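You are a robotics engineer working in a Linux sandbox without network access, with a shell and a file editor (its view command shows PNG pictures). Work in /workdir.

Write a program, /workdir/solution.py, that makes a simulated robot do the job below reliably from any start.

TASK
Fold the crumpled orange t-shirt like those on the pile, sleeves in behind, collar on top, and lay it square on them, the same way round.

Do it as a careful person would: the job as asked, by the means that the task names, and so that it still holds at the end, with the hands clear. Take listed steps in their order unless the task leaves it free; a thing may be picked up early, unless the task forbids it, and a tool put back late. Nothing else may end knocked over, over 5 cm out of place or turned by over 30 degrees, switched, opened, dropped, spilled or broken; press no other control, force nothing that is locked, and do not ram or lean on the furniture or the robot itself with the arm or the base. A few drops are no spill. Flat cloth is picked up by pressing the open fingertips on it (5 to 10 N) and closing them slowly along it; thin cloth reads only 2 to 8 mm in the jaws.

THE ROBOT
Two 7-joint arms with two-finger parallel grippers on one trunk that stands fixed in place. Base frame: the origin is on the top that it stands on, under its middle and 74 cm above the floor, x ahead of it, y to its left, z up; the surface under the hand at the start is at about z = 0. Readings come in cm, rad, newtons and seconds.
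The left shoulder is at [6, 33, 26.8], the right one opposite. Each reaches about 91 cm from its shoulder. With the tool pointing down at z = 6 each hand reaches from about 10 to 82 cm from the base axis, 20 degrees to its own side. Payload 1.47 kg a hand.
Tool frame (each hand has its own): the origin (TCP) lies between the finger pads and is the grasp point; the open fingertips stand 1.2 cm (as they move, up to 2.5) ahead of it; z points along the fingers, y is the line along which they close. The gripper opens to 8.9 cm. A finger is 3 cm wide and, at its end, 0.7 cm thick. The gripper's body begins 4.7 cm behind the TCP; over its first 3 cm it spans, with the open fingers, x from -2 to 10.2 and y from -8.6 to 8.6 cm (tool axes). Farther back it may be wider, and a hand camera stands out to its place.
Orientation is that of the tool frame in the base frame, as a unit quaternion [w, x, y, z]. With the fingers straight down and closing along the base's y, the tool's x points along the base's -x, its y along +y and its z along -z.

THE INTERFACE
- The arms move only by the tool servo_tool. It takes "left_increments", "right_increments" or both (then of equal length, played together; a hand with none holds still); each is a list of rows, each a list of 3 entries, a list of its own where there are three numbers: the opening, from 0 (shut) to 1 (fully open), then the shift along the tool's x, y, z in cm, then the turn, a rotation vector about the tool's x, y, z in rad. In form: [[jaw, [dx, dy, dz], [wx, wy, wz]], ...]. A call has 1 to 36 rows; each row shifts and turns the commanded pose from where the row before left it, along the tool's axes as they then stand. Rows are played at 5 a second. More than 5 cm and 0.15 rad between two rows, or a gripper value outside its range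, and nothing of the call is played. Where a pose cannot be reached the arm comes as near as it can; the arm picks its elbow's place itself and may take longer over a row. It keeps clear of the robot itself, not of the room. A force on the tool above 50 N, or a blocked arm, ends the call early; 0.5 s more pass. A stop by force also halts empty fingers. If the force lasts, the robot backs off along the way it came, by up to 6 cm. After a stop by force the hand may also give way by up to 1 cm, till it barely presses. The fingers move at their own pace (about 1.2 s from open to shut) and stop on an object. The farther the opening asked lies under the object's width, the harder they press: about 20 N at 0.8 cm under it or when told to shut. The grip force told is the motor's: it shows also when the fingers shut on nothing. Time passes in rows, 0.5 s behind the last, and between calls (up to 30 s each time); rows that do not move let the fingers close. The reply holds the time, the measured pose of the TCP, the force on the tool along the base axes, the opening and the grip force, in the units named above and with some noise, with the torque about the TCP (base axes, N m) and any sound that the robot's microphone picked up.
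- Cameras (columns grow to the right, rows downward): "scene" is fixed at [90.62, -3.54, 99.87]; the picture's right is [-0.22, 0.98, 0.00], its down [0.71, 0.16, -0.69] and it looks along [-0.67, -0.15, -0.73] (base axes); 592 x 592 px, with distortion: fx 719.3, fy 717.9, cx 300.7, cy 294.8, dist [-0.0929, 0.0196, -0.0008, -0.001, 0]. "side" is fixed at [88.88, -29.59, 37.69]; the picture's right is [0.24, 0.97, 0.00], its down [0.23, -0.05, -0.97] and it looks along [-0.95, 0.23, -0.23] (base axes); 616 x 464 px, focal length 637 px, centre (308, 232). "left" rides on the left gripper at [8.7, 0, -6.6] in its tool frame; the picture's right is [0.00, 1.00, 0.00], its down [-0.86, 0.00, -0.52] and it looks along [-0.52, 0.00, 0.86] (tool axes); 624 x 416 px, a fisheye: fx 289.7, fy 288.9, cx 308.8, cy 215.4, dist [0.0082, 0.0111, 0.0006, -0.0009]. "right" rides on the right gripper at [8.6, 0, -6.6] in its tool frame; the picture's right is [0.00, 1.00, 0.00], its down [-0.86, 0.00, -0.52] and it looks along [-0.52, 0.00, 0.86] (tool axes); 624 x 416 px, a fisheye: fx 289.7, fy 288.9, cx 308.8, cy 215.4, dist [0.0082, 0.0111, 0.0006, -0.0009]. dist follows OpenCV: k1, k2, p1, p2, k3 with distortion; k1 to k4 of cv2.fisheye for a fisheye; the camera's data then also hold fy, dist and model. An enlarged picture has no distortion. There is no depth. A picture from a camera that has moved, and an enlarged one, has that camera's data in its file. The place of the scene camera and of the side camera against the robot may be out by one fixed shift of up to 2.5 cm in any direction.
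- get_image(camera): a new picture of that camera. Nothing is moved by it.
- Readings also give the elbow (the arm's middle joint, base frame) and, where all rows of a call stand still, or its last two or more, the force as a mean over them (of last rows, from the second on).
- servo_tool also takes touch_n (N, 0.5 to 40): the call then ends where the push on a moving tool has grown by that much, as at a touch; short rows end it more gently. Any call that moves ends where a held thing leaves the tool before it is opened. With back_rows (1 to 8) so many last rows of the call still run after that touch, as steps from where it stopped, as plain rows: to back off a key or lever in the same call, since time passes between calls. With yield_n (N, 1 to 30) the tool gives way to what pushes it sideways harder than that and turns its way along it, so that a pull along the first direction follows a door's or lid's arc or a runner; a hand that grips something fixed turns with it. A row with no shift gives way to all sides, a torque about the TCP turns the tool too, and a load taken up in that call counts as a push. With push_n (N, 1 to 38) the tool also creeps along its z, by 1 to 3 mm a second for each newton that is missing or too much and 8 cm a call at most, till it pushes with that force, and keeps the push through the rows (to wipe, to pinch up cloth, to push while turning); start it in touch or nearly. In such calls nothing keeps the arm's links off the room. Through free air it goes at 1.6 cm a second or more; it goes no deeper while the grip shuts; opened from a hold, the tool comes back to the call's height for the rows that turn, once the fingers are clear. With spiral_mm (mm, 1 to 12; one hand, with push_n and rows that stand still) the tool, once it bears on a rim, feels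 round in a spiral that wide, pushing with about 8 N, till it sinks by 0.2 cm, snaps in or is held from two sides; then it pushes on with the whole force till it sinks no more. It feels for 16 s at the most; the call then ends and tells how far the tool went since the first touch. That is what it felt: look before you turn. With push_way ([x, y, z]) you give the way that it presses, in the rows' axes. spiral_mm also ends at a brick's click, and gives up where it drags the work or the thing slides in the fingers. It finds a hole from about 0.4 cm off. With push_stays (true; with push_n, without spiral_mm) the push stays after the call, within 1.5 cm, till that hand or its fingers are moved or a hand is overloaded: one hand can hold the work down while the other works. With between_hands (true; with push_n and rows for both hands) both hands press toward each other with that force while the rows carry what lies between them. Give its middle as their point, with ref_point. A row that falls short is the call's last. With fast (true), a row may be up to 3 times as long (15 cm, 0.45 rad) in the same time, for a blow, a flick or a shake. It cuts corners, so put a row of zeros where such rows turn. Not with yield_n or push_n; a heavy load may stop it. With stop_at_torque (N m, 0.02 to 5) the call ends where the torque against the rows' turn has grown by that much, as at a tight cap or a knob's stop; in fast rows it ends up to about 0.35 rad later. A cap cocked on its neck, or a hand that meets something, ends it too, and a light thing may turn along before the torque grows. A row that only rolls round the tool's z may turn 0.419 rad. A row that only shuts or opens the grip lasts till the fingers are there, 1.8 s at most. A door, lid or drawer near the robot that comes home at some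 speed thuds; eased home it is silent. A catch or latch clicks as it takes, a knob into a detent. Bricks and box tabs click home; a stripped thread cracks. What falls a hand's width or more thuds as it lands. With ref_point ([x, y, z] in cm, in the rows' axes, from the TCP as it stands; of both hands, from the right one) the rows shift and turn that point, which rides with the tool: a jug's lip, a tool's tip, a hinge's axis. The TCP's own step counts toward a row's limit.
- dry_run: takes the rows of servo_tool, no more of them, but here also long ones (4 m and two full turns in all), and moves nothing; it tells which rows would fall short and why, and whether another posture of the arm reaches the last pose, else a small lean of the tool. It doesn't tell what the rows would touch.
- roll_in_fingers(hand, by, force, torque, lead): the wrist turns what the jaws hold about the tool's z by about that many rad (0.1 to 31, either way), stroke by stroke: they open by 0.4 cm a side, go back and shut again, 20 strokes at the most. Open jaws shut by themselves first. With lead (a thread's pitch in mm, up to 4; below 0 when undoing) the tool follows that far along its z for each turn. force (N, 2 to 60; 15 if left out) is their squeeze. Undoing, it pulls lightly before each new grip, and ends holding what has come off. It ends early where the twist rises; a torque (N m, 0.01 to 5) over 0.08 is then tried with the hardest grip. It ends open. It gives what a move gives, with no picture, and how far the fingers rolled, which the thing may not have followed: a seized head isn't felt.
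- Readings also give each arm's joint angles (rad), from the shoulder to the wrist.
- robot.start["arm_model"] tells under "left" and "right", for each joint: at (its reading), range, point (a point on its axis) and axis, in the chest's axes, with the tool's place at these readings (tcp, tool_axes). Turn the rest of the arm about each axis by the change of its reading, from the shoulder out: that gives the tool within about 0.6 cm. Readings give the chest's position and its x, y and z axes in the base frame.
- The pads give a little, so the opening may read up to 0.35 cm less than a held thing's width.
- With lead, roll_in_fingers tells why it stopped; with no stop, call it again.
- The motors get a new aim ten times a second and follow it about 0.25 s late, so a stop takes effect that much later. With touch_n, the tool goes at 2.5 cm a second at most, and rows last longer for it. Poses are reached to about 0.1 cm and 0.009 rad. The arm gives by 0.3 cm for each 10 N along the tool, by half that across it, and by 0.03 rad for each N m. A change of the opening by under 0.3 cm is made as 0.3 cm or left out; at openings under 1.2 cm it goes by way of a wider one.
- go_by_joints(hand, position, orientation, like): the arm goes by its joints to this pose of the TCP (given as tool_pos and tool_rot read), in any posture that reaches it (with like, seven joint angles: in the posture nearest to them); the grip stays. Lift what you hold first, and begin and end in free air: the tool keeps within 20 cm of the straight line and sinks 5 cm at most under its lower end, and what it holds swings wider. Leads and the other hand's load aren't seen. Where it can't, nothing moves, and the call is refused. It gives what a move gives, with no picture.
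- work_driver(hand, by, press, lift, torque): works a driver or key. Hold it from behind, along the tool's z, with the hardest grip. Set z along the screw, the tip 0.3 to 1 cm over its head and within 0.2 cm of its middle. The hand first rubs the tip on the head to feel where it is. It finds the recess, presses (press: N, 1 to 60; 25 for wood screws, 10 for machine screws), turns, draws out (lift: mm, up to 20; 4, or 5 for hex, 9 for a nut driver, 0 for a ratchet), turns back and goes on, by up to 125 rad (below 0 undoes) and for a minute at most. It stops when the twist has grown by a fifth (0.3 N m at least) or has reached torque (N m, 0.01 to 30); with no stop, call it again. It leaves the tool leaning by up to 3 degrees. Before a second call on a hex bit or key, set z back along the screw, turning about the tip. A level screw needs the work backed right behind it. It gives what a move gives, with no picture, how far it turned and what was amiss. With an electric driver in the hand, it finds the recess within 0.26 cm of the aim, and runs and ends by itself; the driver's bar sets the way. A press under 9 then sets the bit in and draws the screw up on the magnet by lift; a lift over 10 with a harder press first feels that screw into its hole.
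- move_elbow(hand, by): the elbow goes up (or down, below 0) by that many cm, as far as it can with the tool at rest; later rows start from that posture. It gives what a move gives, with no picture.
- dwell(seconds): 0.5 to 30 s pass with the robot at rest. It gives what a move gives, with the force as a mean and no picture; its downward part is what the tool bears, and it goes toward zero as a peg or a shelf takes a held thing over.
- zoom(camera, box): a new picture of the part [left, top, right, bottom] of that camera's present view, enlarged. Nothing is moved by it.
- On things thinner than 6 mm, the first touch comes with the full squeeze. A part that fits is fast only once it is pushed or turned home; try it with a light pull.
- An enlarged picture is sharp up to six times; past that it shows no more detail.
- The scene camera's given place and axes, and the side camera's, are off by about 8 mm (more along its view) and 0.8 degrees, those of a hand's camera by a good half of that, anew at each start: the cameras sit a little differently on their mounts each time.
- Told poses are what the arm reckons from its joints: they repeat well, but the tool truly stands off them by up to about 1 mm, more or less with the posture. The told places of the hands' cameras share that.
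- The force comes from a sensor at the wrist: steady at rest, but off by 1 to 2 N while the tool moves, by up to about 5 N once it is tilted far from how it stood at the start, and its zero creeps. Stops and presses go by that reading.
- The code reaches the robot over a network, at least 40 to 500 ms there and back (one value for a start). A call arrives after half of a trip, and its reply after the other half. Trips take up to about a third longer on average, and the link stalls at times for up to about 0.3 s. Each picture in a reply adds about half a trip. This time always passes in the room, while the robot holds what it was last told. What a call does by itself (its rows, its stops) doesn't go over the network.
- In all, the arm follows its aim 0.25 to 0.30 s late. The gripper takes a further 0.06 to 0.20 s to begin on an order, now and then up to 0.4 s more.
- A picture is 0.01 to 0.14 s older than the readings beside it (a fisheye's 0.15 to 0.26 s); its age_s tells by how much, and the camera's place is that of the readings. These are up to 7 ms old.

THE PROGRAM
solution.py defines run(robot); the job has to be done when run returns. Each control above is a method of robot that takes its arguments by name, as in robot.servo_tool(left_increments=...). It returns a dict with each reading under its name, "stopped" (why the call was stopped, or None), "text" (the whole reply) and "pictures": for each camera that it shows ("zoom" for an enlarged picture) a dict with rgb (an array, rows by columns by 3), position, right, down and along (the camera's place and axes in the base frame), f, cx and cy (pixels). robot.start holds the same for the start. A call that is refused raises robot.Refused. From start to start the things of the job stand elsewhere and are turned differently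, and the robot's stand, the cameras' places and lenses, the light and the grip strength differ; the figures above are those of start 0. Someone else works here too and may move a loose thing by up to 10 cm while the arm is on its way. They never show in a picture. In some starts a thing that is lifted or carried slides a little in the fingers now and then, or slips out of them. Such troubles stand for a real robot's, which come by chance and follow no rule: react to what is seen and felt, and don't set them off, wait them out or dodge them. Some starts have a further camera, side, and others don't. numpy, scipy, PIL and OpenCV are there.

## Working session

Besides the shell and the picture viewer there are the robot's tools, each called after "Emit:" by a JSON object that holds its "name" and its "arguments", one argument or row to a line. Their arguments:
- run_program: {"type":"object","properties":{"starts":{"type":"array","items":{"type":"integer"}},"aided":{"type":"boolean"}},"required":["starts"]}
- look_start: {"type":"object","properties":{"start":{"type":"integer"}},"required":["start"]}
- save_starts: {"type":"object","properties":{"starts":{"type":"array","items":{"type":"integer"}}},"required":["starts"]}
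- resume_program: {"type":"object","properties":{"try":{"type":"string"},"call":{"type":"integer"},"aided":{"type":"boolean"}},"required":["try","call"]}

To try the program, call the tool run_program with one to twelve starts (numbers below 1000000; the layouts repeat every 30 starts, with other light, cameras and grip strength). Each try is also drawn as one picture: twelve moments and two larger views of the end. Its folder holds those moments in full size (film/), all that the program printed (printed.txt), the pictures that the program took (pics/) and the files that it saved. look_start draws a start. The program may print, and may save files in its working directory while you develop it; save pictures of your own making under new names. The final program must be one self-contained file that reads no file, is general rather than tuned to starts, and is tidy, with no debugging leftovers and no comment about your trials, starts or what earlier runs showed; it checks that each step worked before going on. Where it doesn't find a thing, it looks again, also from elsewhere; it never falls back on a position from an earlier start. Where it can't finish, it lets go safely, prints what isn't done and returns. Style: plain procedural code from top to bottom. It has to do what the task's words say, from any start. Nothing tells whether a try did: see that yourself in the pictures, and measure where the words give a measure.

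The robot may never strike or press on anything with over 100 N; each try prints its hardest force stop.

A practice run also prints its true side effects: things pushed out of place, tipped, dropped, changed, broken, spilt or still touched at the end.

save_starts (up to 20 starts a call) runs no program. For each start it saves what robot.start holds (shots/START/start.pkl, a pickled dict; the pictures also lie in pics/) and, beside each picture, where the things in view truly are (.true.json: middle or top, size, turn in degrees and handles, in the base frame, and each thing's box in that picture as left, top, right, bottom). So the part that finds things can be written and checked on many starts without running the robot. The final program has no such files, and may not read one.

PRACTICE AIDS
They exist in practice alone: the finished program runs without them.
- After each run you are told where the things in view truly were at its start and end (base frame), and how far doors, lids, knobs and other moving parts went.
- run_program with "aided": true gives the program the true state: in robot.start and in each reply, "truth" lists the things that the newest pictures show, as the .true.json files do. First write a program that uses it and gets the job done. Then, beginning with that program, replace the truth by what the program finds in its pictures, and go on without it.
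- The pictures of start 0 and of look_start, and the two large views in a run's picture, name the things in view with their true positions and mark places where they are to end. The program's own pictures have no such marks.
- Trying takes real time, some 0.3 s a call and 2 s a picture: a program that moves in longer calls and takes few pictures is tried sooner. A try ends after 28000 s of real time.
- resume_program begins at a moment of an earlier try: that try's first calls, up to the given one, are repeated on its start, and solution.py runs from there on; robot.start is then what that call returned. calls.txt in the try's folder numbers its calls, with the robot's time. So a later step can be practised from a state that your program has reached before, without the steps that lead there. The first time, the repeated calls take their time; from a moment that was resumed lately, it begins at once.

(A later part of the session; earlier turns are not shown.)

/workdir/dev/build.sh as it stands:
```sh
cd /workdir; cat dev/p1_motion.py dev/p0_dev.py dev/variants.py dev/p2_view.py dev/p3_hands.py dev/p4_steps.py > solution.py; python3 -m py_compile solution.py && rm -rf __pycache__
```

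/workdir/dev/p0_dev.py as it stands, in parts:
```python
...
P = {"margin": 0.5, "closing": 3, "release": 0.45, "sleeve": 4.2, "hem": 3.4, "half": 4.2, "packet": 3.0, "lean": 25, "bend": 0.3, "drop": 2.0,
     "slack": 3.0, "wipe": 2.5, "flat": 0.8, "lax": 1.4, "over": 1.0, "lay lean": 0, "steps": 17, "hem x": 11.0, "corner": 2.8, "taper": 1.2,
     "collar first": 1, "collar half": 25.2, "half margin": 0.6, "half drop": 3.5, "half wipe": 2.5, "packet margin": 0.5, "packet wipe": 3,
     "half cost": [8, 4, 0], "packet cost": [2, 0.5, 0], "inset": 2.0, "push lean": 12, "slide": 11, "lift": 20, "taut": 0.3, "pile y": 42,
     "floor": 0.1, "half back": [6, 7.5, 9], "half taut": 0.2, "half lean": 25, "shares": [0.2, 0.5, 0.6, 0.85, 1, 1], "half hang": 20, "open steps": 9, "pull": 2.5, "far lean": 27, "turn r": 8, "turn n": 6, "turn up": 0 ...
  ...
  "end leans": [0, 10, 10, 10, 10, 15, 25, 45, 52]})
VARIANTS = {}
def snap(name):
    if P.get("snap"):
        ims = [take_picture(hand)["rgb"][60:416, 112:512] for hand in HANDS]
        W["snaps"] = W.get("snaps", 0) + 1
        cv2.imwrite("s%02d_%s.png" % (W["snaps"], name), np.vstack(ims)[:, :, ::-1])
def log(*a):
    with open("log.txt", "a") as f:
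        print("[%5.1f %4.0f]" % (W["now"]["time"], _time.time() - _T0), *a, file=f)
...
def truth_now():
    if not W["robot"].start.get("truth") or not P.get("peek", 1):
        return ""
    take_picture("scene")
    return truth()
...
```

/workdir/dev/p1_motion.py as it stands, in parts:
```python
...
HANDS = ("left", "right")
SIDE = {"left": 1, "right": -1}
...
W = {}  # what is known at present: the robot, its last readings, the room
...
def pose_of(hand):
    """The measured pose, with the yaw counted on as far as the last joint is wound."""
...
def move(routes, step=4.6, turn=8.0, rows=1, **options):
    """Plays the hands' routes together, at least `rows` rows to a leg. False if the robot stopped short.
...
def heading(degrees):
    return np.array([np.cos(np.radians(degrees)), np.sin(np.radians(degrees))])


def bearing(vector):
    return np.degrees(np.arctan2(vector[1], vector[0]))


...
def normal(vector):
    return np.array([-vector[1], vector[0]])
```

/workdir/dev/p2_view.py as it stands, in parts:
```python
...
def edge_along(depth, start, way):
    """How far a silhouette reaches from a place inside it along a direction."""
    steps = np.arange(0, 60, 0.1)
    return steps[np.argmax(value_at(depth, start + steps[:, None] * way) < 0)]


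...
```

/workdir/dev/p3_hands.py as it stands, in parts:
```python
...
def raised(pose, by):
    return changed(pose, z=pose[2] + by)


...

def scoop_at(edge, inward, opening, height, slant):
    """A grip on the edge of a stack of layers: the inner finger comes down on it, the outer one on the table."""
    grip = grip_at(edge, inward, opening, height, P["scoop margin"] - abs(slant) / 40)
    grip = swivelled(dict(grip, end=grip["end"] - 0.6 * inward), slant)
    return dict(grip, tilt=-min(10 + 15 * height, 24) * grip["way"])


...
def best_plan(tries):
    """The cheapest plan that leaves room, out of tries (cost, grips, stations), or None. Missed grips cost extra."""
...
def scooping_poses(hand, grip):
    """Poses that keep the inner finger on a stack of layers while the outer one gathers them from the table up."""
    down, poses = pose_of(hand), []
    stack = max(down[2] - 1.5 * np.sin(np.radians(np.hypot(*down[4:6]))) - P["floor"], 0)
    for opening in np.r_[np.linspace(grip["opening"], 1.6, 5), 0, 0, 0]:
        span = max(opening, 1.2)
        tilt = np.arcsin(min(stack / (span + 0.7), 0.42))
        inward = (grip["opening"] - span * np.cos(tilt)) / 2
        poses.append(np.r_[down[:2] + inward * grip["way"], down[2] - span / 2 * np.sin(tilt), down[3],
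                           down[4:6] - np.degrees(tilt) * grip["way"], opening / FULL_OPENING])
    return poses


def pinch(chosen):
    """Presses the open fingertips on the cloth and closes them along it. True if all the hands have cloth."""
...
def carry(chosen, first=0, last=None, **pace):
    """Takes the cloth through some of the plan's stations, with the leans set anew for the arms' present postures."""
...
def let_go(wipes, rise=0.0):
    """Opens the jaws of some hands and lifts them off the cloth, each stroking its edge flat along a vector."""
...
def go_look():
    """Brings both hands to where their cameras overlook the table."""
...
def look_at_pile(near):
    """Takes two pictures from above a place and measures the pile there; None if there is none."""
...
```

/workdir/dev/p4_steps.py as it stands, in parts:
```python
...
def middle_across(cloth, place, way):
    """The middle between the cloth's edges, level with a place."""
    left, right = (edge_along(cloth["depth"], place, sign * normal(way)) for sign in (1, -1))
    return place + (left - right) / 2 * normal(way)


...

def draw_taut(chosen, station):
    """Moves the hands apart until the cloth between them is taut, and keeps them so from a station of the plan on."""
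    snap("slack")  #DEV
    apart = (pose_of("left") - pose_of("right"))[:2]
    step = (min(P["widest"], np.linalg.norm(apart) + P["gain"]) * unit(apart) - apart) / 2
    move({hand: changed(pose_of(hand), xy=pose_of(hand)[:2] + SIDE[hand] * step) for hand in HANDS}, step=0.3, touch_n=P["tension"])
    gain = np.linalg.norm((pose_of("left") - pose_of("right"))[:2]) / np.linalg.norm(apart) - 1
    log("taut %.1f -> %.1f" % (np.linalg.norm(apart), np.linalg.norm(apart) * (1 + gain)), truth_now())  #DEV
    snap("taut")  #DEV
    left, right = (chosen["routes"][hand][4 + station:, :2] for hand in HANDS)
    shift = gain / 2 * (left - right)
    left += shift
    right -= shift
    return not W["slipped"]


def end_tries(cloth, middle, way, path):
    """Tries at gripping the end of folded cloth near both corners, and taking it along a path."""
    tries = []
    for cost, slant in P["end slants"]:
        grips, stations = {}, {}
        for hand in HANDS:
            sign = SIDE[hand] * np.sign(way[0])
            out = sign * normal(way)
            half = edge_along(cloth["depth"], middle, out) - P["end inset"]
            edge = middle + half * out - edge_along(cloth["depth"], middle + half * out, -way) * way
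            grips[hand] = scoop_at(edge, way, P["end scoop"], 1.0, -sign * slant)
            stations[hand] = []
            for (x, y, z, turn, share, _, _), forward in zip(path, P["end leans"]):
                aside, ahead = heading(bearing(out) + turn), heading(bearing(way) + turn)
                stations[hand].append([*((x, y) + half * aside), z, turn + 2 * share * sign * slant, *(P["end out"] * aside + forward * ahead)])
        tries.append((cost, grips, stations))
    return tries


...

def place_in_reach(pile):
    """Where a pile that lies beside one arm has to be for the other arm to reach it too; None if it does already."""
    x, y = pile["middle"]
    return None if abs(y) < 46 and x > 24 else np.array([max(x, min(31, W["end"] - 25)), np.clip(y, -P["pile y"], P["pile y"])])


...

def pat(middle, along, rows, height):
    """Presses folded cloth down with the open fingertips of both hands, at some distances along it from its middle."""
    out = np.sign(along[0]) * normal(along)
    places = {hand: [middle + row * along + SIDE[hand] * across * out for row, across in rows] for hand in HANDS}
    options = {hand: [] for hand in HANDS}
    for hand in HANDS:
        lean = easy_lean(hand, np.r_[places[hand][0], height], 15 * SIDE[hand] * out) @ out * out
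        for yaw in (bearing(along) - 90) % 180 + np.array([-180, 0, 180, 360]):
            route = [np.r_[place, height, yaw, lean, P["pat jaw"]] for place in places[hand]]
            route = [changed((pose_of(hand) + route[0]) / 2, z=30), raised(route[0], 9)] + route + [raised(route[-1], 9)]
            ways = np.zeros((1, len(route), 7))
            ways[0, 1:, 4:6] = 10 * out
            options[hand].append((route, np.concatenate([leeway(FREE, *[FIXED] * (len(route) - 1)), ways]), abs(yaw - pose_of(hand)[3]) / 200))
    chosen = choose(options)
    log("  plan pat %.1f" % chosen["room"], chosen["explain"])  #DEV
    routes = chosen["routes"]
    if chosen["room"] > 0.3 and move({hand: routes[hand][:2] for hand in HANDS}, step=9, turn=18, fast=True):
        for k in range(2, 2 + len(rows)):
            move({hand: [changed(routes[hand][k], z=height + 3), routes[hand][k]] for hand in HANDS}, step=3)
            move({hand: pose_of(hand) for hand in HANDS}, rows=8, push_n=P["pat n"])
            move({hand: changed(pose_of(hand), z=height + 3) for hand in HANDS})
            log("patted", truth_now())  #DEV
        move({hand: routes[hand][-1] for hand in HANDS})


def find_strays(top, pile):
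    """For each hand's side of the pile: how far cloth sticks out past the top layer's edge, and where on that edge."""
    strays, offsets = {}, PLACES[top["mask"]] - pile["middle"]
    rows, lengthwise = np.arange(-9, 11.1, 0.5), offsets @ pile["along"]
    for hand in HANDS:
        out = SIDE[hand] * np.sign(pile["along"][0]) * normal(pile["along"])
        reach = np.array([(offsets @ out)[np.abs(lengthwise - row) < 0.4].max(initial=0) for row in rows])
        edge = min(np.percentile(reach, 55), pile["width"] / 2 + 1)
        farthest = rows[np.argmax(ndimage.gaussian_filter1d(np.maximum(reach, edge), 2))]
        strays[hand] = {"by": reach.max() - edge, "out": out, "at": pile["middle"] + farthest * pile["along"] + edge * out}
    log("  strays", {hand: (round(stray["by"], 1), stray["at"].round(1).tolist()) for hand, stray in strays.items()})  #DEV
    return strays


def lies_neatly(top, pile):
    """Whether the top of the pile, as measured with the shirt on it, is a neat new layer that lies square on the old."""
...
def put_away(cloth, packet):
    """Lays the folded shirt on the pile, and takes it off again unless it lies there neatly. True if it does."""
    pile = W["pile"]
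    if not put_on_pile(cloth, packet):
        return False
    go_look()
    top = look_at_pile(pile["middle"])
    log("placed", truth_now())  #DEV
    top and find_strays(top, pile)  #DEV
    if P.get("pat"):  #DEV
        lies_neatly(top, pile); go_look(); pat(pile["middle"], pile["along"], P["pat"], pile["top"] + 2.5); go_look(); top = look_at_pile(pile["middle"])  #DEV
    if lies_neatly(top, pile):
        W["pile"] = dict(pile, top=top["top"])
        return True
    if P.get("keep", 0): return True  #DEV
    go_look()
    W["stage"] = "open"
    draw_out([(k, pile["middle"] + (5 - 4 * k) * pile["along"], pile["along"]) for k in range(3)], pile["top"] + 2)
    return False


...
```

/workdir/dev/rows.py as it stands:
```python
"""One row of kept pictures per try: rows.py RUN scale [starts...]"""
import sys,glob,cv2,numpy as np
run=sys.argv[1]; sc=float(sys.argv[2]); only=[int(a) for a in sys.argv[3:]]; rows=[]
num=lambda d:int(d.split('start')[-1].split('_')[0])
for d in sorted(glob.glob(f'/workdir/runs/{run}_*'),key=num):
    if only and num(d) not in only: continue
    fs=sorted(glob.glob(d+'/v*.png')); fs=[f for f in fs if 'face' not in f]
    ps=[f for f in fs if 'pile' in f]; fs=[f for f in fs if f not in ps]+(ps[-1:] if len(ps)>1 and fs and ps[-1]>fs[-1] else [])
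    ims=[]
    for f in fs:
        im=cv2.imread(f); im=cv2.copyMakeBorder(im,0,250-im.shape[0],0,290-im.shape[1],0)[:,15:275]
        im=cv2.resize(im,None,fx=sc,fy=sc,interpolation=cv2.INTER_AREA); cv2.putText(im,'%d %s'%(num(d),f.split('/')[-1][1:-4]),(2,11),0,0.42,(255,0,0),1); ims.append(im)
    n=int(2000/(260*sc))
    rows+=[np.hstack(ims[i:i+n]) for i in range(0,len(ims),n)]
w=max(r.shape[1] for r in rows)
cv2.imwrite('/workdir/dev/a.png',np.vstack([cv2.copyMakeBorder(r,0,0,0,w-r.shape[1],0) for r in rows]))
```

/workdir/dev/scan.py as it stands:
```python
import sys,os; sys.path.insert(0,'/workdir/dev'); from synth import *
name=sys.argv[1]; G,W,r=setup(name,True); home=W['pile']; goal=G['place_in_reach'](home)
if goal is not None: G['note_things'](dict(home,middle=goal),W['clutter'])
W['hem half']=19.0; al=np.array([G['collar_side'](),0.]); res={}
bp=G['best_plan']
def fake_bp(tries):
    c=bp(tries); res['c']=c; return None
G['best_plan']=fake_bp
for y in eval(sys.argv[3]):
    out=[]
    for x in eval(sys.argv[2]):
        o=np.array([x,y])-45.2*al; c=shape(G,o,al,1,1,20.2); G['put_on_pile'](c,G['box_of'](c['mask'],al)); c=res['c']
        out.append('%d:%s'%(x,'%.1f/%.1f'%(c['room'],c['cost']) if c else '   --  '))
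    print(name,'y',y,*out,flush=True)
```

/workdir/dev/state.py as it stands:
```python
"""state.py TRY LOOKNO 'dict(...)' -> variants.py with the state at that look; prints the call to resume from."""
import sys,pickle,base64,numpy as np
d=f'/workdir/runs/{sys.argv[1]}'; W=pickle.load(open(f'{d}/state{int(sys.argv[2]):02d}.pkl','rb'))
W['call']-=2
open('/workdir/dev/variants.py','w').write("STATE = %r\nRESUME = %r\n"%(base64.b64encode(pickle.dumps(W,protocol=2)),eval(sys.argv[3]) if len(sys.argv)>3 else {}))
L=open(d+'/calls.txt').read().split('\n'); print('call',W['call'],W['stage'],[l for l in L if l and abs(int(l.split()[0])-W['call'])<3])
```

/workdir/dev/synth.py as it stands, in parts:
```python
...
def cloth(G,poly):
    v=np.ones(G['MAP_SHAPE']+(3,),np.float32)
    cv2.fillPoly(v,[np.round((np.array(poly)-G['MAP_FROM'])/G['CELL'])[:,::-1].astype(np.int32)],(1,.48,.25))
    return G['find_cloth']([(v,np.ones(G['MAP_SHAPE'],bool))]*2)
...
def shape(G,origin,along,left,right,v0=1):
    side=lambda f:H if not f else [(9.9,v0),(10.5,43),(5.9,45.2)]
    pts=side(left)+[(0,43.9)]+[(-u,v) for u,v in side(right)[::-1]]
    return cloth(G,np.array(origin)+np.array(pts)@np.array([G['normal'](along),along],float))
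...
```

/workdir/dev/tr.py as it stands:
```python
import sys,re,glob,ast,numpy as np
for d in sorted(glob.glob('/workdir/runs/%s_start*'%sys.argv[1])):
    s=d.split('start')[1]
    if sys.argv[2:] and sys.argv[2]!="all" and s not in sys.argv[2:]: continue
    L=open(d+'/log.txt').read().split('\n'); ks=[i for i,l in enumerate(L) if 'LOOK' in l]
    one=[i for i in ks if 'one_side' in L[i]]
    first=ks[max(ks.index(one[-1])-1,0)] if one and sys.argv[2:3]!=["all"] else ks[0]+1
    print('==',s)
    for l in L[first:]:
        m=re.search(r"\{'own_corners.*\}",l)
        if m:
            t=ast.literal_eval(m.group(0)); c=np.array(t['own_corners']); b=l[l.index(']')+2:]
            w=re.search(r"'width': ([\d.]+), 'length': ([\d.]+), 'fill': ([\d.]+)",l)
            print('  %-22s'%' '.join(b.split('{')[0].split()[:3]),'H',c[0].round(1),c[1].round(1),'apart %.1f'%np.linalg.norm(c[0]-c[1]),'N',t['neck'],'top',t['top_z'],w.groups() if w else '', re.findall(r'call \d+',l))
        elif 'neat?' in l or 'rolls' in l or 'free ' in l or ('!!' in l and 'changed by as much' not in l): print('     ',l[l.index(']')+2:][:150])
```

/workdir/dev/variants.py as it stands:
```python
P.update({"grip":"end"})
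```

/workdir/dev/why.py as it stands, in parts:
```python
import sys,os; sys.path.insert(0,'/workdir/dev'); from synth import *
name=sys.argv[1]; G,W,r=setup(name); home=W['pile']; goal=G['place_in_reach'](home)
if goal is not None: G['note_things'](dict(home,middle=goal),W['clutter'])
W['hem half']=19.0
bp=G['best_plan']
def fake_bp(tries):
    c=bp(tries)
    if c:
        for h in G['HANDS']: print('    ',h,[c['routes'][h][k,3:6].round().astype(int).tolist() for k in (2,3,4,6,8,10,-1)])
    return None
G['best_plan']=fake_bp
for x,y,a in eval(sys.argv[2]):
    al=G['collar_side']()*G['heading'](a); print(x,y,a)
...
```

```bash
cd /workdir; python3 - <<'E'
s=open('dev/p4_steps.py').read()
a=s.index('def end_tries('); b=s.index('def place_in_reach(')
new='''def crease_tries(cloth, start, way, path):
    """Tries at gripping a packet's crease with one hand or both, and taking it along a path.

    Each row of the path holds x, y and z, the turn of the way, and the hands' lean along it."""
    tries = []
    for hands in ([HANDS] if P["grip"] == "end" else [["left" if W["pile"]["middle"][1] > 0 else "right"]]):
        for cost, slant, steepest in P["end slants"]:
            grips, stations = {}, {}
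            for hand in hands:
                sign = SIDE[hand] * np.sign(way[0])
                out = sign * normal(way) * (len(hands) - 1)
                half = edge_along(cloth["depth"], start + 2 * way, out) - P["end inset"]
                inside = start + 2 * way + half * out
                edge = inside - edge_along(cloth["depth"], inside, -way) * way
                grips[hand] = scoop_at(edge, way, P["end scoop"], 1.0, -sign * slant, steepest)
                stations[hand] = []
                for k, (x, y, z, turn, forward) in enumerate(path):
                    aside, ahead = heading(bearing(out) + turn) * (len(hands) - 1), heading(bearing(way) + turn)
                    stations[hand].append([*((x, y) + half * aside), z, turn + min(k / 2, 1) * sign * slant, *(P["end out"] * aside + forward * ahead)])
            tries.append((cost, grips, stations))
    return tries


def put_on_pile(cloth, packet):
    """Lifts the folded shirt by its crease and lays it on the pile, collar first and front up. False if it isn't taken."""
    pile = W["pile"]
    way, onward, level = packet["along"], -pile["along"], pile["top"]
    free = packet["length"] - P["crease spare"]
    start = middle_across(cloth, packet["middle"] + (packet["length"] / 2 - free) * way, way)
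    turn = (bearing(onward) - bearing(way) + 180) % 360 - 180
    end = pile["middle"] + (free - packet["length"] / 2 + P["shift"]) * onward
    over, high = end - (free + P["over"]) * onward, level + free + 6
    log("  free %.1f of %.1f" % (free, packet["length"]), "turn", turn)  #DEV
    path = [(*(start + 0.2 * free * way), 0.55 * free + 1, 0, 0), (*(start + 0.75 * free * way), free + 1, 0, 10),
            (*(start + 0.9 * free * way), high, 0, 10), (max(over[0], 28), (start[1] + over[1]) / 2, high, turn / 2, 10),
            (*over, high - 2, turn, 10), (*over, level + free + 1.5, turn, 15),
            (*(end - 0.8 * free * onward), level + 0.82 * free + 1.5, turn, 25),
            (*(end - 0.35 * free * onward), level + 0.45 * free + 2.5, turn, 45), (*end, level + 4, turn, 52)]
    chosen = best_plan(crease_tries(cloth, start, way, path))
    if chosen is None:
        return False
    hands = list(chosen["grips"])
    log("  rolls", [(chosen["routes"][hand][-1, 3] - chosen["routes"][hand][3, 3]).round() for hand in HANDS], [chosen["routes"][hand][-1, 4:6].round() for hand in HANDS])  #DEV
    held = pinch(chosen)
    snap("pinched")  #DEV
    if held and carry(chosen, 0, 5, step=3.5) and not W["slipped"]:
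        log("over pile", truth_now())  #DEV
        snap("over")  #DEV
        if carry(chosen, 5, step=2.5):
            move({hand: raised(pose_of(hand), -P["sink"]) for hand in hands}, step=0.5, touch_n=2)
            log("on pile", truth_now())  #DEV
            snap("on")  #DEV
    elif held:
        move({hand: chosen["routes"][hand][6:2:-1] for hand in hands}, step=3)
    let_go(dict.fromkeys(hands, P["end wipe"] * onward), 1.0)
    return held


'''
s=s[:a]+new+s[b:]
a=s.index('def draw_taut('); b=s.index('def crease_tries(')
s=s[:a]+s[b:]
a=s.index('def pat('); b=s.index('def find_strays(')
s=s[:a]+s[b:]
s=s.replace('''    if P.get("pat"):  #DEV
        lies_neatly(top, pile); go_look(); pat(pile["middle"], pile["along"], P["pat"], pile["top"] + 2.5); go_look(); top = look_at_pile(pile["middle"])  #DEV
''','')
s=s.replace('''    return None if abs(y) < 46 and x > 24 else''','''    return None if abs(y) < 46 and x > 24 or P["grip"] == "one" else''')
open('dev/p4_steps.py','w').write(s)
s=open('dev/p3_hands.py').read()
s=s.replace('def scoop_at(edge, inward, opening, height, slant):','def scoop_at(edge, inward, opening, height, slant, steepest=25):')
s=s.replace('''    return dict(grip, tilt=-min(10 + 15 * height, 24) * grip["way"])''','''    return dict(grip, tilt=-min(10 + 15 * height, steepest) * grip["way"], steepest=steepest)''')
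s=s.replace('''        tilt = np.arcsin(min(stack / (span + 0.7), 0.42))''','''        tilt = np.arcsin(min(stack / (span + 0.7), np.sin(np.radians(grip["steepest"]))))''')
open('dev/p3_hands.py','w').write(s)
s=open('dev/p0_dev.py').read()
s=s.replace('VARIANTS = {}','P.update({"grip": "one", "end slants": [(0, 0, 22), (1, 0, 12), (2, 20, 22), (3, 20, 12), (5, 40, 12)]})\nVARIANTS = {}')
open('dev/p0_dev.py','w').write(s)
E
echo 'P.update({})' > dev/variants.py; sh dev/build.sh
python3 dev/why.py A32 "[(49,-6,0),(52,-6,-5)]" | cut -c1-200;python3 dev/why.py A42 "[(50,-2,-10)]" | cut -c1-200; python3 dev/why.py B53 "[(7,-4,0)]" | cut -c1-200;  python3 dev/why.py B58 "[(10,-4,0)]" | cut -c1-200; python3 dev/why.py B63 "[(13,-4,0)]" | cut -c1-200; python3 dev/why.py B63b "[(13,-4,0)]" | cut -c1-200
```

```text
49 -6 0
        plan ['left'] room 3.0 cost 0.1 it1 bend 0.0  tilts [0]
     left [[90, 0, 0], [90, -22, 0], [90, 0, 0], [90, 5, 0], [90, 32, 0], [90, 25, 0], [90, 52, 0]]
     right [[340, 0, 0], [340, 0, 0], [340, 0, 0], [340, 0, 0], [340, 0, 0], [340, 0, 0], [340, 0, 0]]
52 -6 -5
        plan ['left'] room 3.0 cost 0.1 it1 bend 0.0  tilts [0]
     left [[85, 0, 0], [85, -22, 2], [85, 0, 0], [85, 0, 4], [90, 32, 0], [90, 25, 0], [90, 52, 0]]
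     right [[340, 0, 0], [340, 0, 0], [340, 0, 0], [340, 0, 0], [340, 0, 0], [340, 0, 0], [340, 0, 0]]
50 -2 -10
        plan ['left'] room 2.9 cost 0.5 it3 bend 1.3  tilts [7]
     left [[260, -1, -8], [260, -23, -4], [260, 0, 1], [260, 9, -1], [270, 20, 6], [270, 25, 0], [270, 52, 0]]
     right [[340, 0, 0], [340, 0, 0], [340, 0, 0], [340, 0, 0], [340, 0, 0], [340, 0, 0], [340, 0, 0]]
7 -4 0
        plan ['right'] room -5.4 cost 17.0 it1 bend 0.4 Rjoints -5.4@12 Rtable 0.5@12 tilts [0]
        plan ['right'] room -0.4 cost 7.9 it0 bend 0.0 Rjoints -0.4@12 tilts [0]
        plan ['right'] room 1.4 cost 5.6 it2 bend 3.5 Rreach 1.4@4 tilts [0]
        plan ['right'] room -2.4 cost 14.4 it2 bend 5.7 Rreach 0.8@4 Rjoints -2.4@12 tilts [0]
     left [[0, 16, 0], [0, 16, 0], [0, 16, 0], [0, 16, 0], [0, 16, 0], [0, 16, 0], [0, 16, 0]]
     right [[250, 0, 1], [250, 21, -7], [250, 2, -6], [270, 2, -2], [270, -7, -2], [270, -41, 0], [270, -44, -10]]
10 -4 0
        plan ['right'] room 3.6 cost 0.0 it1 bend 0.0  tilts [0]
     left [[0, 16, 0], [0, 16, 0], [0, 16, 0], [0, 16, 0], [0, 16, 0], [0, 16, 0], [0, 16, 0]]
     right [[90, 0, 0], [90, 22, 0], [90, 0, 0], [90, -5, 0], [90, -5, -5], [90, -25, -15], [90, -52, -1]]
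13 -4 0
        plan ['right'] room 4.0 cost 0.0 it0 bend 0.0  tilts [0]
     left [[0, 16, 0], [0, 16, 0], [0, 16, 0], [0, 16, 0], [0, 16, 0], [0, 16, 0], [0, 16, 0]]
     right [[90, 0, 0], [90, 22, 0], [90, 0, 0], [90, -10, 0], [90, -10, 0], [90, -25, -5], [90, -52, 0]]
13 -4 0
        plan ['right'] room 4.7 cost 0.0 it0 bend 0.0  tilts [0]
     left [[0, 16, 0], [0, 16, 0], [0, 16, 0], [0, 16, 0], [0, 16, 0], [0, 16, 0], [0, 16, 0]]
     right [[90, 0, 0], [90, 22, 0], [90, 0, 0], [90, -10, 0], [90, -10, 0], [90, -15, -10], [90, -52, 0]]
```

```bash
cd /workdir; python3 dev/state.py 030_start15 11 '{"force":1,"keep":1,"steps":4,"lax":2,"snap":1,"grip":"one"}'; sh dev/build.sh
```

```text
call 81 open ['79 148.3 s servo_tool', '80 151.3 s go_by_joints', '81 152.5 s go_by_joints', '82 152.6 s get_image', '83 152.7 s get_image']
```

Emit:
{"name": "resume_program", "arguments": {
  "try": "030_start15",
  "call": 81,
  "aided": true
}}

```text
start 15: the program ran to its end; ended at 271 s after 86 calls; force stops 0; side effects: none; picture: runs/042_start15/film.png
truly, at the start (base frame, cm): orange t-shirt middle [18.7, 1.5, 2.6], its own corners (two of the hem, then the upper outer ends) [[23.3, 5.4, 0.6], [22.2, 0.1, 0.2], [16.8, 4.4, 0.1], [23.2, -12.4, 0.7]], the middle of its top edge [16.0, -3.3, 0.2], 20% lying open; folded orange t-shirt middle [30.7, 42.1, 3.1], turned 91.0 degrees; folded orange t-shirt middle [31.0, 41.7, 1.0], turned 89.0 degrees
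truly, at the end (base frame, cm): orange t-shirt middle [27.3, 42.5, 6.2], its own corners (two of the hem, then the upper outer ends) [[24.7, 33.3, 4.3], [29.2, 43.0, 4.3], [17.5, 48.3, 0.4], [19.9, 32.9, 2.0]], the middle of its top edge [20.2, 37.5, 6.5], 22% lying open
```

```bash
cd /workdir; S=0.11 FROM=2 python3 dev/ex.py 042 | cut -c1-260; grep "neat\|strays\|taut\|free\|rolls\|\] pile" runs/042*/log.txt | cut -c1-260; ls runs/042*/; python3 - <<'E'
import cv2,glob,numpy as np
fs=sorted(glob.glob('/workdir/runs/042*/s*.png'))[-3:]
im=np.hstack([cv2.imread(f)[:356] for f in fs]); a=cv2.imread('/workdir/dev/a.png'); w=max(im.shape[1],a.shape[1])
p=lambda i:np.pad(i,((0,0),(0,w-i.shape[1]),(0,0)))
cv2.imwrite('/workdir/dev/b.png',np.vstack([p(a),p(im)]))
E
```

```text
== 15
  laid                   H [  5.3 -17.1   0.2] [7.9 5.7 2.5] apart 23.1 N [49.7, -2.0, 0.2] top 3.1  []
  LOOK 2 one_side        H [  5.3 -17.1   0.2] [8.2 5.3 3.5] apart 22.8 N [49.7, -2.0, 0.2] top 3.9 ('31.2', '46.51', '0.82') ['call 99']
  laid                   H [ 7.7 -6.4  4. ] [8.3 5.3 3.5] apart 11.7 N [49.7, -2.0, 0.2] top 4.0  []
  LOOK 3 both_sides      H [ 7.6 -5.1  4.1] [9.  7.1 3.6] apart 12.3 N [49.5, -2.2, 0.2] top 4.2 ('20.24', '45.86', '0.89') ['call 114']
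        rolls [(0.0), (0.0)] [[[20.0, 13.0], [21.0, 8.0], [36.0, 12.0], [47.0, 8.0], [49.0, 4.0]], [[30.0, -17.0], [13.0, -10.0], [33.0,
  up                     H [23.  -6.1 15.2] [24.8  4.8 15.7] apart 11.1 N [49.3, -2.5, 0.2] top 16.7  []
  laid                   H [41.6 -7.5  2.5] [44.1  4.   5.2] apart 12.1 N [49.5, -3.0, 0.2] top 6.0  []
  LOOK 4 halved          H [42.  -6.7  3.9] [44.7  2.2  5.4] apart 9.4 N [49.5, -3.1, 0.2] top 6.3 ('20.84', '23.02', '0.9') ['call 133']
        free 19.7 of 22.5 turn 9.722834348678589
        rolls [(10.0), (0.0)] [([52.,  1.]), ([0., 0.])]
  over pile              H [24.6 34.4  4.3] [27.6 42.5  4.8] apart 8.7 N [14.2, 36.8, 7.1] top 28.7  []
  on pile                H [23.9 33.3  4.3] [28.3 42.9  4.2] apart 10.6 N [19.6, 37.3, 6.8] top 11.1  []
  placed                 H [24.7 33.3  4.3] [29.2 43.   4.3] apart 10.7 N [20.2, 37.5, 6.5] top 10.7  []
[198.5  243]   rolls [np.float64(0.0), np.float64(0.0)] [[[20.0, 13.0], [21.0, 8.0], [36.0, 12.0], [47.0, 8.0], [49.0, 4.0]], [[30.0, -17.0], [13.0, -10.0], [33.0, -17.0], [44.0, -17.0], [47.0, -10.0]]]
[232.9  438] pile {'middle': [30.73, 42.36], 'along': [-1.0, -0.02], 'width': 20.71, 'length': 23.02, 'fill': 0.92, 'top': 3.42, 'mark': [34.65, 41.63]}
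[235.4  443]   free 19.7 of 22.5 turn 9.722834348678589
[235.4  444]   rolls [np.float64(10.0), np.float64(0.0)] [array([52.,  1.]), array([0., 0.])]
[268.1  627] pile None
calls.txt
film
film.png
log.txt
pics
printed.txt
s01_pinched.png
s02_laid.png
s03_pinched.png
s04_laid.png
s05_pinched.png
s06_up.png
s07_laid.png
s08_pinched.png
s09_over.png
s10_on.png
solution.py
state01.pkl
state02.pkl
state03.pkl
state04.pkl
v01_open.png
v02_one_side.png
v03_both_sides.png
v04_halved.png
v05_pile.png
v06_pile.png
```

View /workdir/dev/b.png

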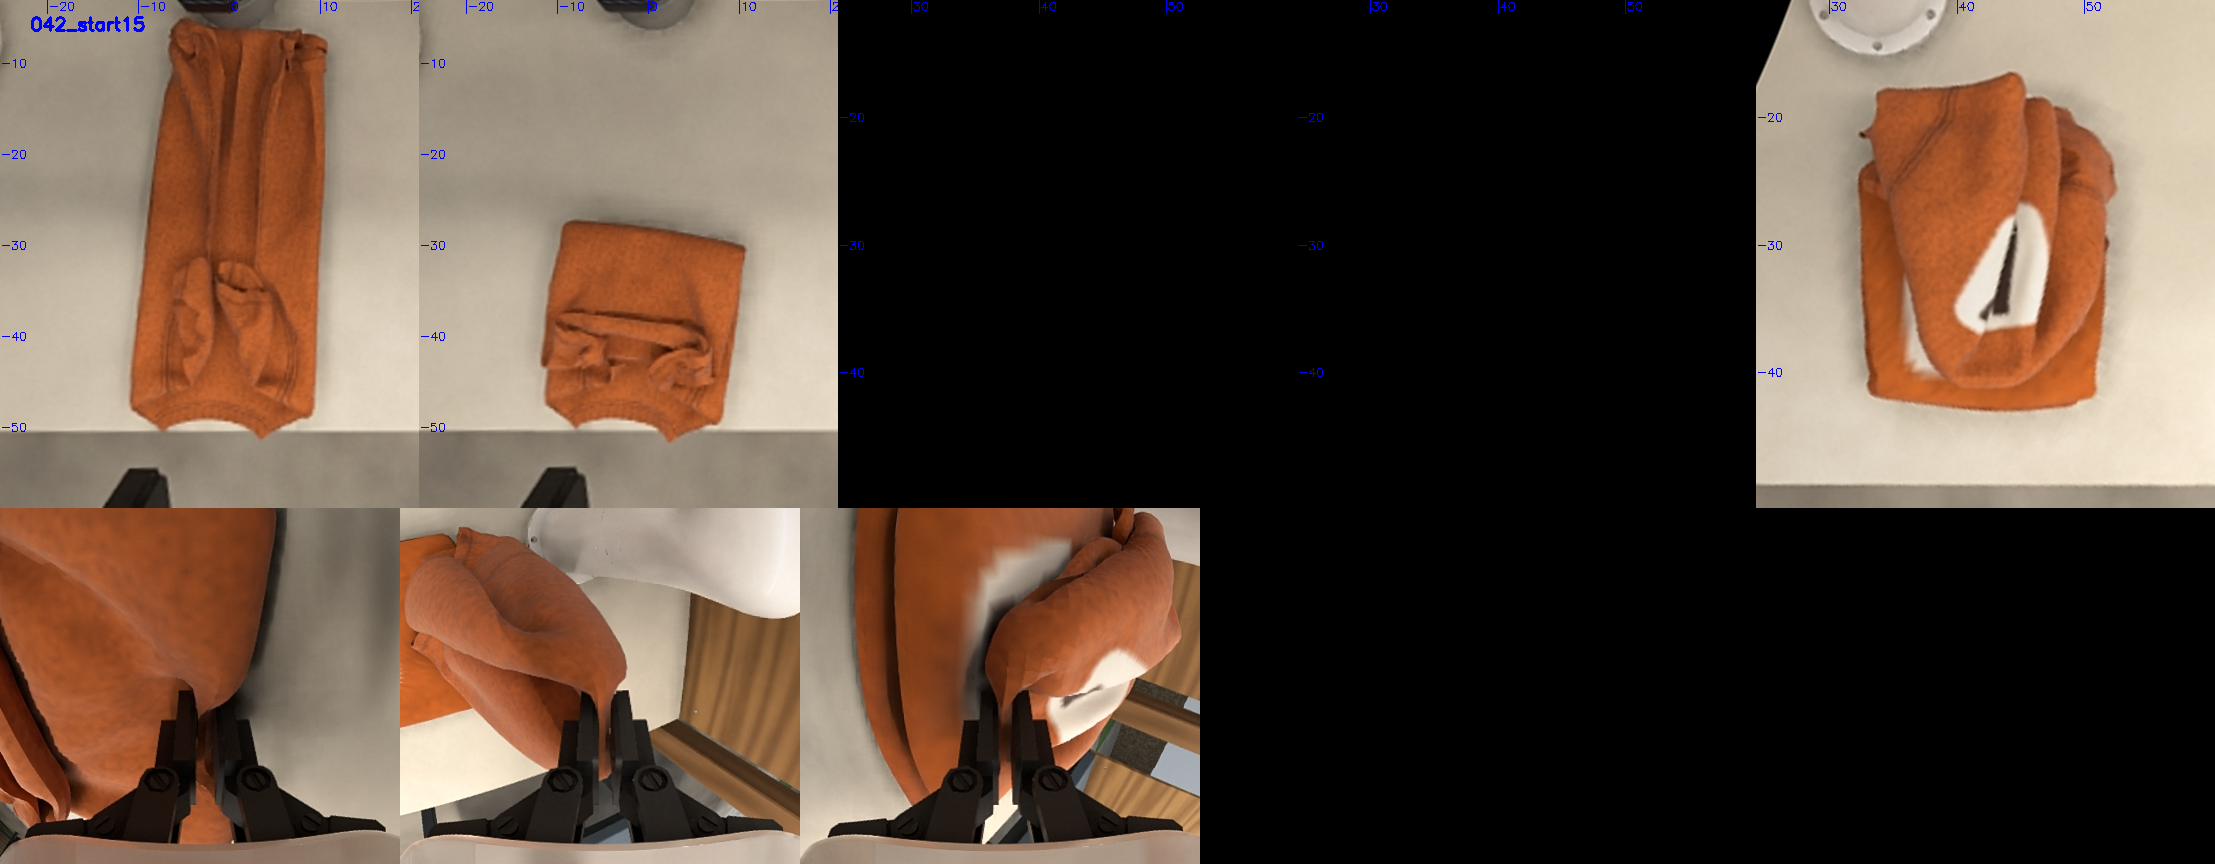

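```bash
cd /workdir; echo 'P.update({"grip":"end"})' > dev/variants.py; sh dev/build.sh; (python3 dev/scan.py A32 "[46,49,52,55]" "[-9,-6]" > /tmp/s1.txt 2>&1 ) & (python3 dev/scan.py A32 "[46,49,52,55]" "[-3,0]" > /tmp/s2.txt 2>&1) ; wait; cat /tmp/s1.txt /tmp/s2.txt; python3 dev/rows.py 030 0.55 8 13 7 2; python3 dev/sum.py 030 | cut -c1-220 | head -40
```

```text
A32 y -9 46:2.0/5.3 49:0.9/7.1 52:1.6/6.2 55:2.0/4.0
A32 y -6 46:2.5/4.0 49:2.2/4.5 52:2.6/4.9 55:1.7/3.8
A32 y -3 46:2.7/3.1 49:2.7/2.9 52:2.0/3.6 55:2.4/2.2
A32 y 0 46:2.4/3.4 49:2.6/3.0 52:2.4/2.8 55:1.7/3.8
== 0
 L2 open a330 p10 H0(28,-7,1) H1(25,-12,0) S1(22,-6,0) S0(23,-24,1) N(19,-13,0) hem [] >draw_out
 L3 open a418 p0 H0(38,-20,0) H1(32,-20,0) S1(28,-4,0) S0(40,-23,0) N(28,-18,0) hem [] >draw_out
 L4 open a621 p0 H0(42,5,0) H1(42,-8,2) S1(33,-36,1) S0(37,7,1) N(26,-16,0) hem [] >corners w46.8
 L5 open a415 p0 H0(26,18,0) H1(34,-6,0) S1(22,-29,1) S0(22,20,0) N(22,-6,0) hem [] >corners w48.2
 L6 open a764 p0 H0(46,8,0) H1(43,-24,0) S1(24,-30,1) S0(25,20,0) N(24,-6,0) hem [] >corners w54.0
 L7 open a701 p0 H0(35,-11,1) H1(27,-37,0) S1(42,-20,0) S0(27,19,0) N(30,6,0) hem [] >corners w48.5
 L8 open a782 p0 H0(45,11,0) H1(46,-24,0) S1(26,-31,1) S0(26,21,1) N(28,-5,1) hem ['1.0'] >hem 2 w33.1 face [58, 2] >turn about
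 L11 open a712 p0 H0(48,-8,0) H1(13,-7,0) S1(12,12,0) S0(50,3,0) N(32,4,0) hem [] >hem 1 w32.3 face [0, 0]
 L14 open a1542 p0 H0(4,-19,0) H1(9,15,1) S1(44,13,2) S0(38,-21,0) N(50,-3,0) hem ['1.0']
 L15 one_side a1210 p0 H0(4,-19,0) H1(6,7,4) S1(43,-1,2) S0(38,-21,0) N(50,-3,0)
 L16 both_sides a908 p0 H0(3,-8,2) H1(6,7,4) S1(43,-1,2) S0(38,-8,2) N(50,-3,0)
 L17 halved a508 p0 H0(49,-12,0) H1(49,9,2) S1(42,-1,1) S0(38,-8,2) N(49,-3,0)
== 2
 L2 open a329 p13 H0(36,-10,1) H1(32,-14,0) S1(30,-8,0) S0(27,-26,1) N(25,-14,0) hem [] >draw_out
 L3 open a513 p0 H0(38,-21,0) H1(33,-20,0) S1(31,-4,1) S0(38,-24,0) N(26,-18,0) hem [] >draw_out
 L4 open a664 p0 H0(44,1,0) H1(40,-11,1) S1(33,-37,1) S0(38,8,0) N(26,-17,0) hem [] >corners w50.0
 L5 open a913 p0 H0(47,6,0) H1(46,-26,0) S1(25,-31,2) S0(26,17,0) N(21,-8,0) hem ['1.0'] >hem 2 w33.5 face [25, 0] >turn about
 L8 open a734 p0 H0(48,-8,0) H1(14,-8,0) S1(12,10,0) S0(48,4,0) N(33,2,0) hem [] >hem 1 w32.5 face [0, 0]
 L11 open a1537 p0 H0(4,-16,0) H1(6,15,0) S1(43,12,1) S0(33,-21,0) N(48,-4,0) hem ['1.1'] !! right hand out of reach, approached as far as the arm can:  !! stopped in row 4 (right hand): the arm was blocked (arm nea
 L12 one_side a1237 p0 H0(5,-16,0) H1(5,8,3) S1(42,-1,1) S0(33,-21,0) N(48,-4,0)
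 L13 both_sides a859 p0 H0(4,-9,0) H1(6,12,3) S1(41,-1,1) S0(34,-4,2) N(47,-4,0) hem [] >draw_out
 L14 open a460 p0 H0(29,-24,1) H1(37,-43,2) S1(39,-9,1) S0(34,-4,0) N(30,2,1) hem [] >corners w48.4
 L15 open a414 p0 H0(29,-22,0) H1(28,-32,0) S1(34,1,0) S0(32,14,0) N(25,18,3) hem [] >corners w39.0
 L16 open a550 p45 H0(30,-10,0) H1(23,-21,0) S1(37,6,0) S0(27,19,0) N(24,24,5) hem []
== 3
 L2 open a337 p12 H0(31,-4,1) H1(29,-9,0) S1(25,-4,0) S0(28,-21,1) N(23,-11,0) hem [] >draw_out
 L3 open a486 p0 H0(35,-7,5) H1(45,-27,1) S1(34,-26,6) S0(34,-7,0) N(30,-16,0) hem [] >draw_out
 L4 open a516 p42 H0(32,-40,2) H1(43,-19,0) S1(36,1,1) S0(32,-34,2) N(27,-21,0) hem [] >corners w43.0
 L5 open a454 p6 H0(24,-28,1) H1(36,-6,0) S1(22,18,1) S0(29,-20,3) N(19,-9,1) hem [] >corners w34.4
 L6 open a1167 p0 H0(43,-22,0) H1(17,-17,2) S1(12,18,0) S0(42,4,0) N(36,18,0) hem ['2.2'] >hem 2 w32.3 face [0, 0]
 L9 open a1539 p0 H0(5,-17,0) H1(9,13,2) S1(49,8,2) S0(38,-22,0) N(53,-8,0) hem ['0.6']
 L10 one_side a1232 p0 H0(4,-16,0) H1(7,3,3) S1(47,-3,2) S0(38,-22,0) N(52,-8,0)
 L11 both_sides a940 p0 H0(5,-9,1) H1(7,3,3) S1(47,-3,2) S0(39,-10,1) N(52,-8,0)
 L12 halved a505 p0 H0(52,-14,1) H1(53,2,0) S1(47,-3,1) S0(40,-10,1) N(53,-8,0)
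== 4
 L2 open a354 p21 H0(7,-12,1) H1(12,-9,0) S1(13,-16,0) S0(19,1,1) N(18,-10,0) hem [] >draw_out
 L3 open a387 p0 H0(30,-13,2) H1(35,-6,4) S1(36,-8,0) S0(34,-9,4) N(42,-8,2) hem [] >draw_out
 L4 open a566 p0 H0(21,-16,0) H1(33,-31,3) S1(25,0,0) S0(32,-37,2) N(36,-12,3) hem [] >corners w44.6
 L5 open a1328 p0 H0(52,-20,0) H1(21,-16,0) S1(20,24,1) S0(49,4,0) N(48,18,0) hem ['2.1'] >hem 2 w32.6 face [0, 0]
```

```bash
cd /workdir; python3 dev/sum.py 030 8 13 7 | cut -c1-200; python3 dev/rows.py 030 0.55 8 13
```

```text
== 7
 L2 open a338 p11 H0(25,-7,1) H1(22,-12,0) S1(19,-5,0) S0(18,-23,1) N(15,-12,0) hem [] >draw_out
 L3 open a444 p0 H0(41,-6,4) H1(38,-25,4) S1(29,-22,5) S0(34,-6,0) N(27,-12,1) hem [] >draw_out
 L4 open a535 p13 H0(31,-41,4) H1(28,-12,0) S1(34,-3,0) S0(29,-33,2) N(25,-30,0) hem [] >corners w39.4
 L5 open a480 p12 H0(23,-25,3) H1(36,-5,0) S1(21,19,0) S0(20,-11,3) N(16,-8,0) hem [] >corners w51.9
 L6 open a519 p0 H0(27,-35,1) H1(32,-13,1) S1(26,19,0) S0(37,-21,1) N(28,5,0) hem [] >corners w47.6
 L7 open a780 p0 H0(45,-22,1) H1(42,12,0) S1(27,20,0) S0(26,-29,1) N(28,-2,1) hem ['1.5'] >hem 2 w31.8 face [0, 0]
 L10 open a1394 p0 H0(9,-21,2) H1(12,14,1) S1(44,11,2) S0(30,-20,0) N(49,-5,0) hem ['1.9'] >hem 2 w32.9 face [0, 0]
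 L13 open a1419 p0 H0(8,-19,1) H1(11,15,1) S1(40,15,2) S0(30,-22,0) N(46,-2,0) hem ['1.9']
 L14 one_side a1118 p0 H0(7,-21,1) H1(11,4,3) S1(38,-1,2) S0(31,-22,0) N(46,-1,0)
 L15 both_sides a824 p0 H0(6,-6,3) H1(11,5,3) S1(38,-1,2) S0(29,-4,1) N(46,-1,0)
 L16 halved a500 p0 H0(33,-5,3) H1(34,8,1) S1(38,-1,2) S0(29,-4,1) N(45,-2,0)
== 8
 L2 open a356 p12 H0(27,-3,1) H1(24,-7,0) S1(21,-1,0) S0(20,-19,1) N(17,-8,0) hem [] >draw_out
 L3 open a660 p0 H0(37,-3,1) H1(42,1,0) S1(27,8,0) S0(34,-38,1) N(34,-12,1) hem [] >corners w50.3
 L4 open a474 p0 H0(37,-4,0) H1(27,13,1) S1(30,13,0) S0(28,-33,1) N(28,-14,0) hem [] >corners w49.4
 L5 open a424 p0 H0(38,-2,0) H1(26,13,2) S1(26,14,0) S0(26,-32,1) N(26,-10,0) hem [] >corners w32.9
 L6 open a759 p68 H0(36,11,0) H1(17,13,2) S1(14,14,1) S0(33,-23,0) N(21,-9,1) hem [] >draw_out
 L7 open a673 p0 H0(33,-37,2) H1(29,-10,2) S1(33,0,0) S0(40,-13,0) N(40,-2,0) hem [] >corners w51.9
 L8 open a431 p0 H0(28,-35,4) H1(29,-15,0) S1(26,14,0) S0(35,-12,0) N(27,10,0) hem [] >corners w54.0
 L9 open a462 p0 H0(28,-36,2) H1(28,-15,1) S1(26,14,1) S0(36,-8,1) N(28,11,0) hem [] >corners w38.9
 L10 open a1098 p110 H0(25,-21,2) H1(34,-24,1) S1(44,1,0) S0(24,18,1) N(41,16,0) hem ['3.3'] >corners w47.8
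 L11 open a383 p0 H0(30,-24,2) H1(28,-22,0) S1(26,6,1) S0(31,-4,0) N(25,14,1) hem [] >corners w48.6
 L12 open a399 p0 H0(31,-26,1) H1(26,-23,0) S1(24,6,2) S0(30,-4,0) N(26,14,2) hem []
== 13
 L2 open a352 p11 H0(25,-1,1) H1(22,-6,0) S1(18,0,0) S0(19,-18,1) N(15,-7,0) hem [] >draw_out
 L3 open a479 p0 H0(39,-6,2) H1(42,-24,2) S1(26,-25,0) S0(35,-3,0) N(33,-10,3) hem [] >draw_out
 L4 open a646 p0 H0(40,10,1) H1(39,8,0) S1(24,-11,0) S0(28,-15,1) N(32,-36,1) hem [] >corners w47.5
 L5 open a508 p0 H0(25,24,1) H1(26,21,0) S1(30,-10,0) S0(20,-6,1) N(23,-23,0) hem [] >corners w47.3
 L6 open a601 p0 H0(30,15,0) H1(25,23,0) S1(31,-10,0) S0(21,-18,0) N(24,-22,1) hem [] >corners w43.8
 L7 open a409 p0 H0(21,22,1) H1(28,14,0) S1(25,-2,0) S0(18,-14,0) N(24,-20,0) hem [] >corners w44.5
 L8 open a369 p0 H0(24,21,2) H1(23,16,0) S1(26,-4,0) S0(19,-15,0) N(23,-22,2) hem [] >corners w43.6
 L9 open a405 p0 H0(24,21,1) H1(18,16,0) S1(26,-6,0) S0(19,-15,0) N(22,-22,2) hem [] >corners w45.4
 L10 open a381 p0 H0(24,21,0) H1(18,16,0) S1(25,-9,0) S0(18,-15,0) N(23,-22,2) hem [] >corners w45.5
 L11 open a366 p0 H0(23,22,0) H1(20,18,1) S1(25,-11,0) S0(18,-15,1) N(24,-22,2) hem [] >corners w45.5
 L12 open a335 p0 H0(23,21,1) H1(22,19,2) S1(24,-12,0) S0(18,-16,2) N(23,-22,2) hem []
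```

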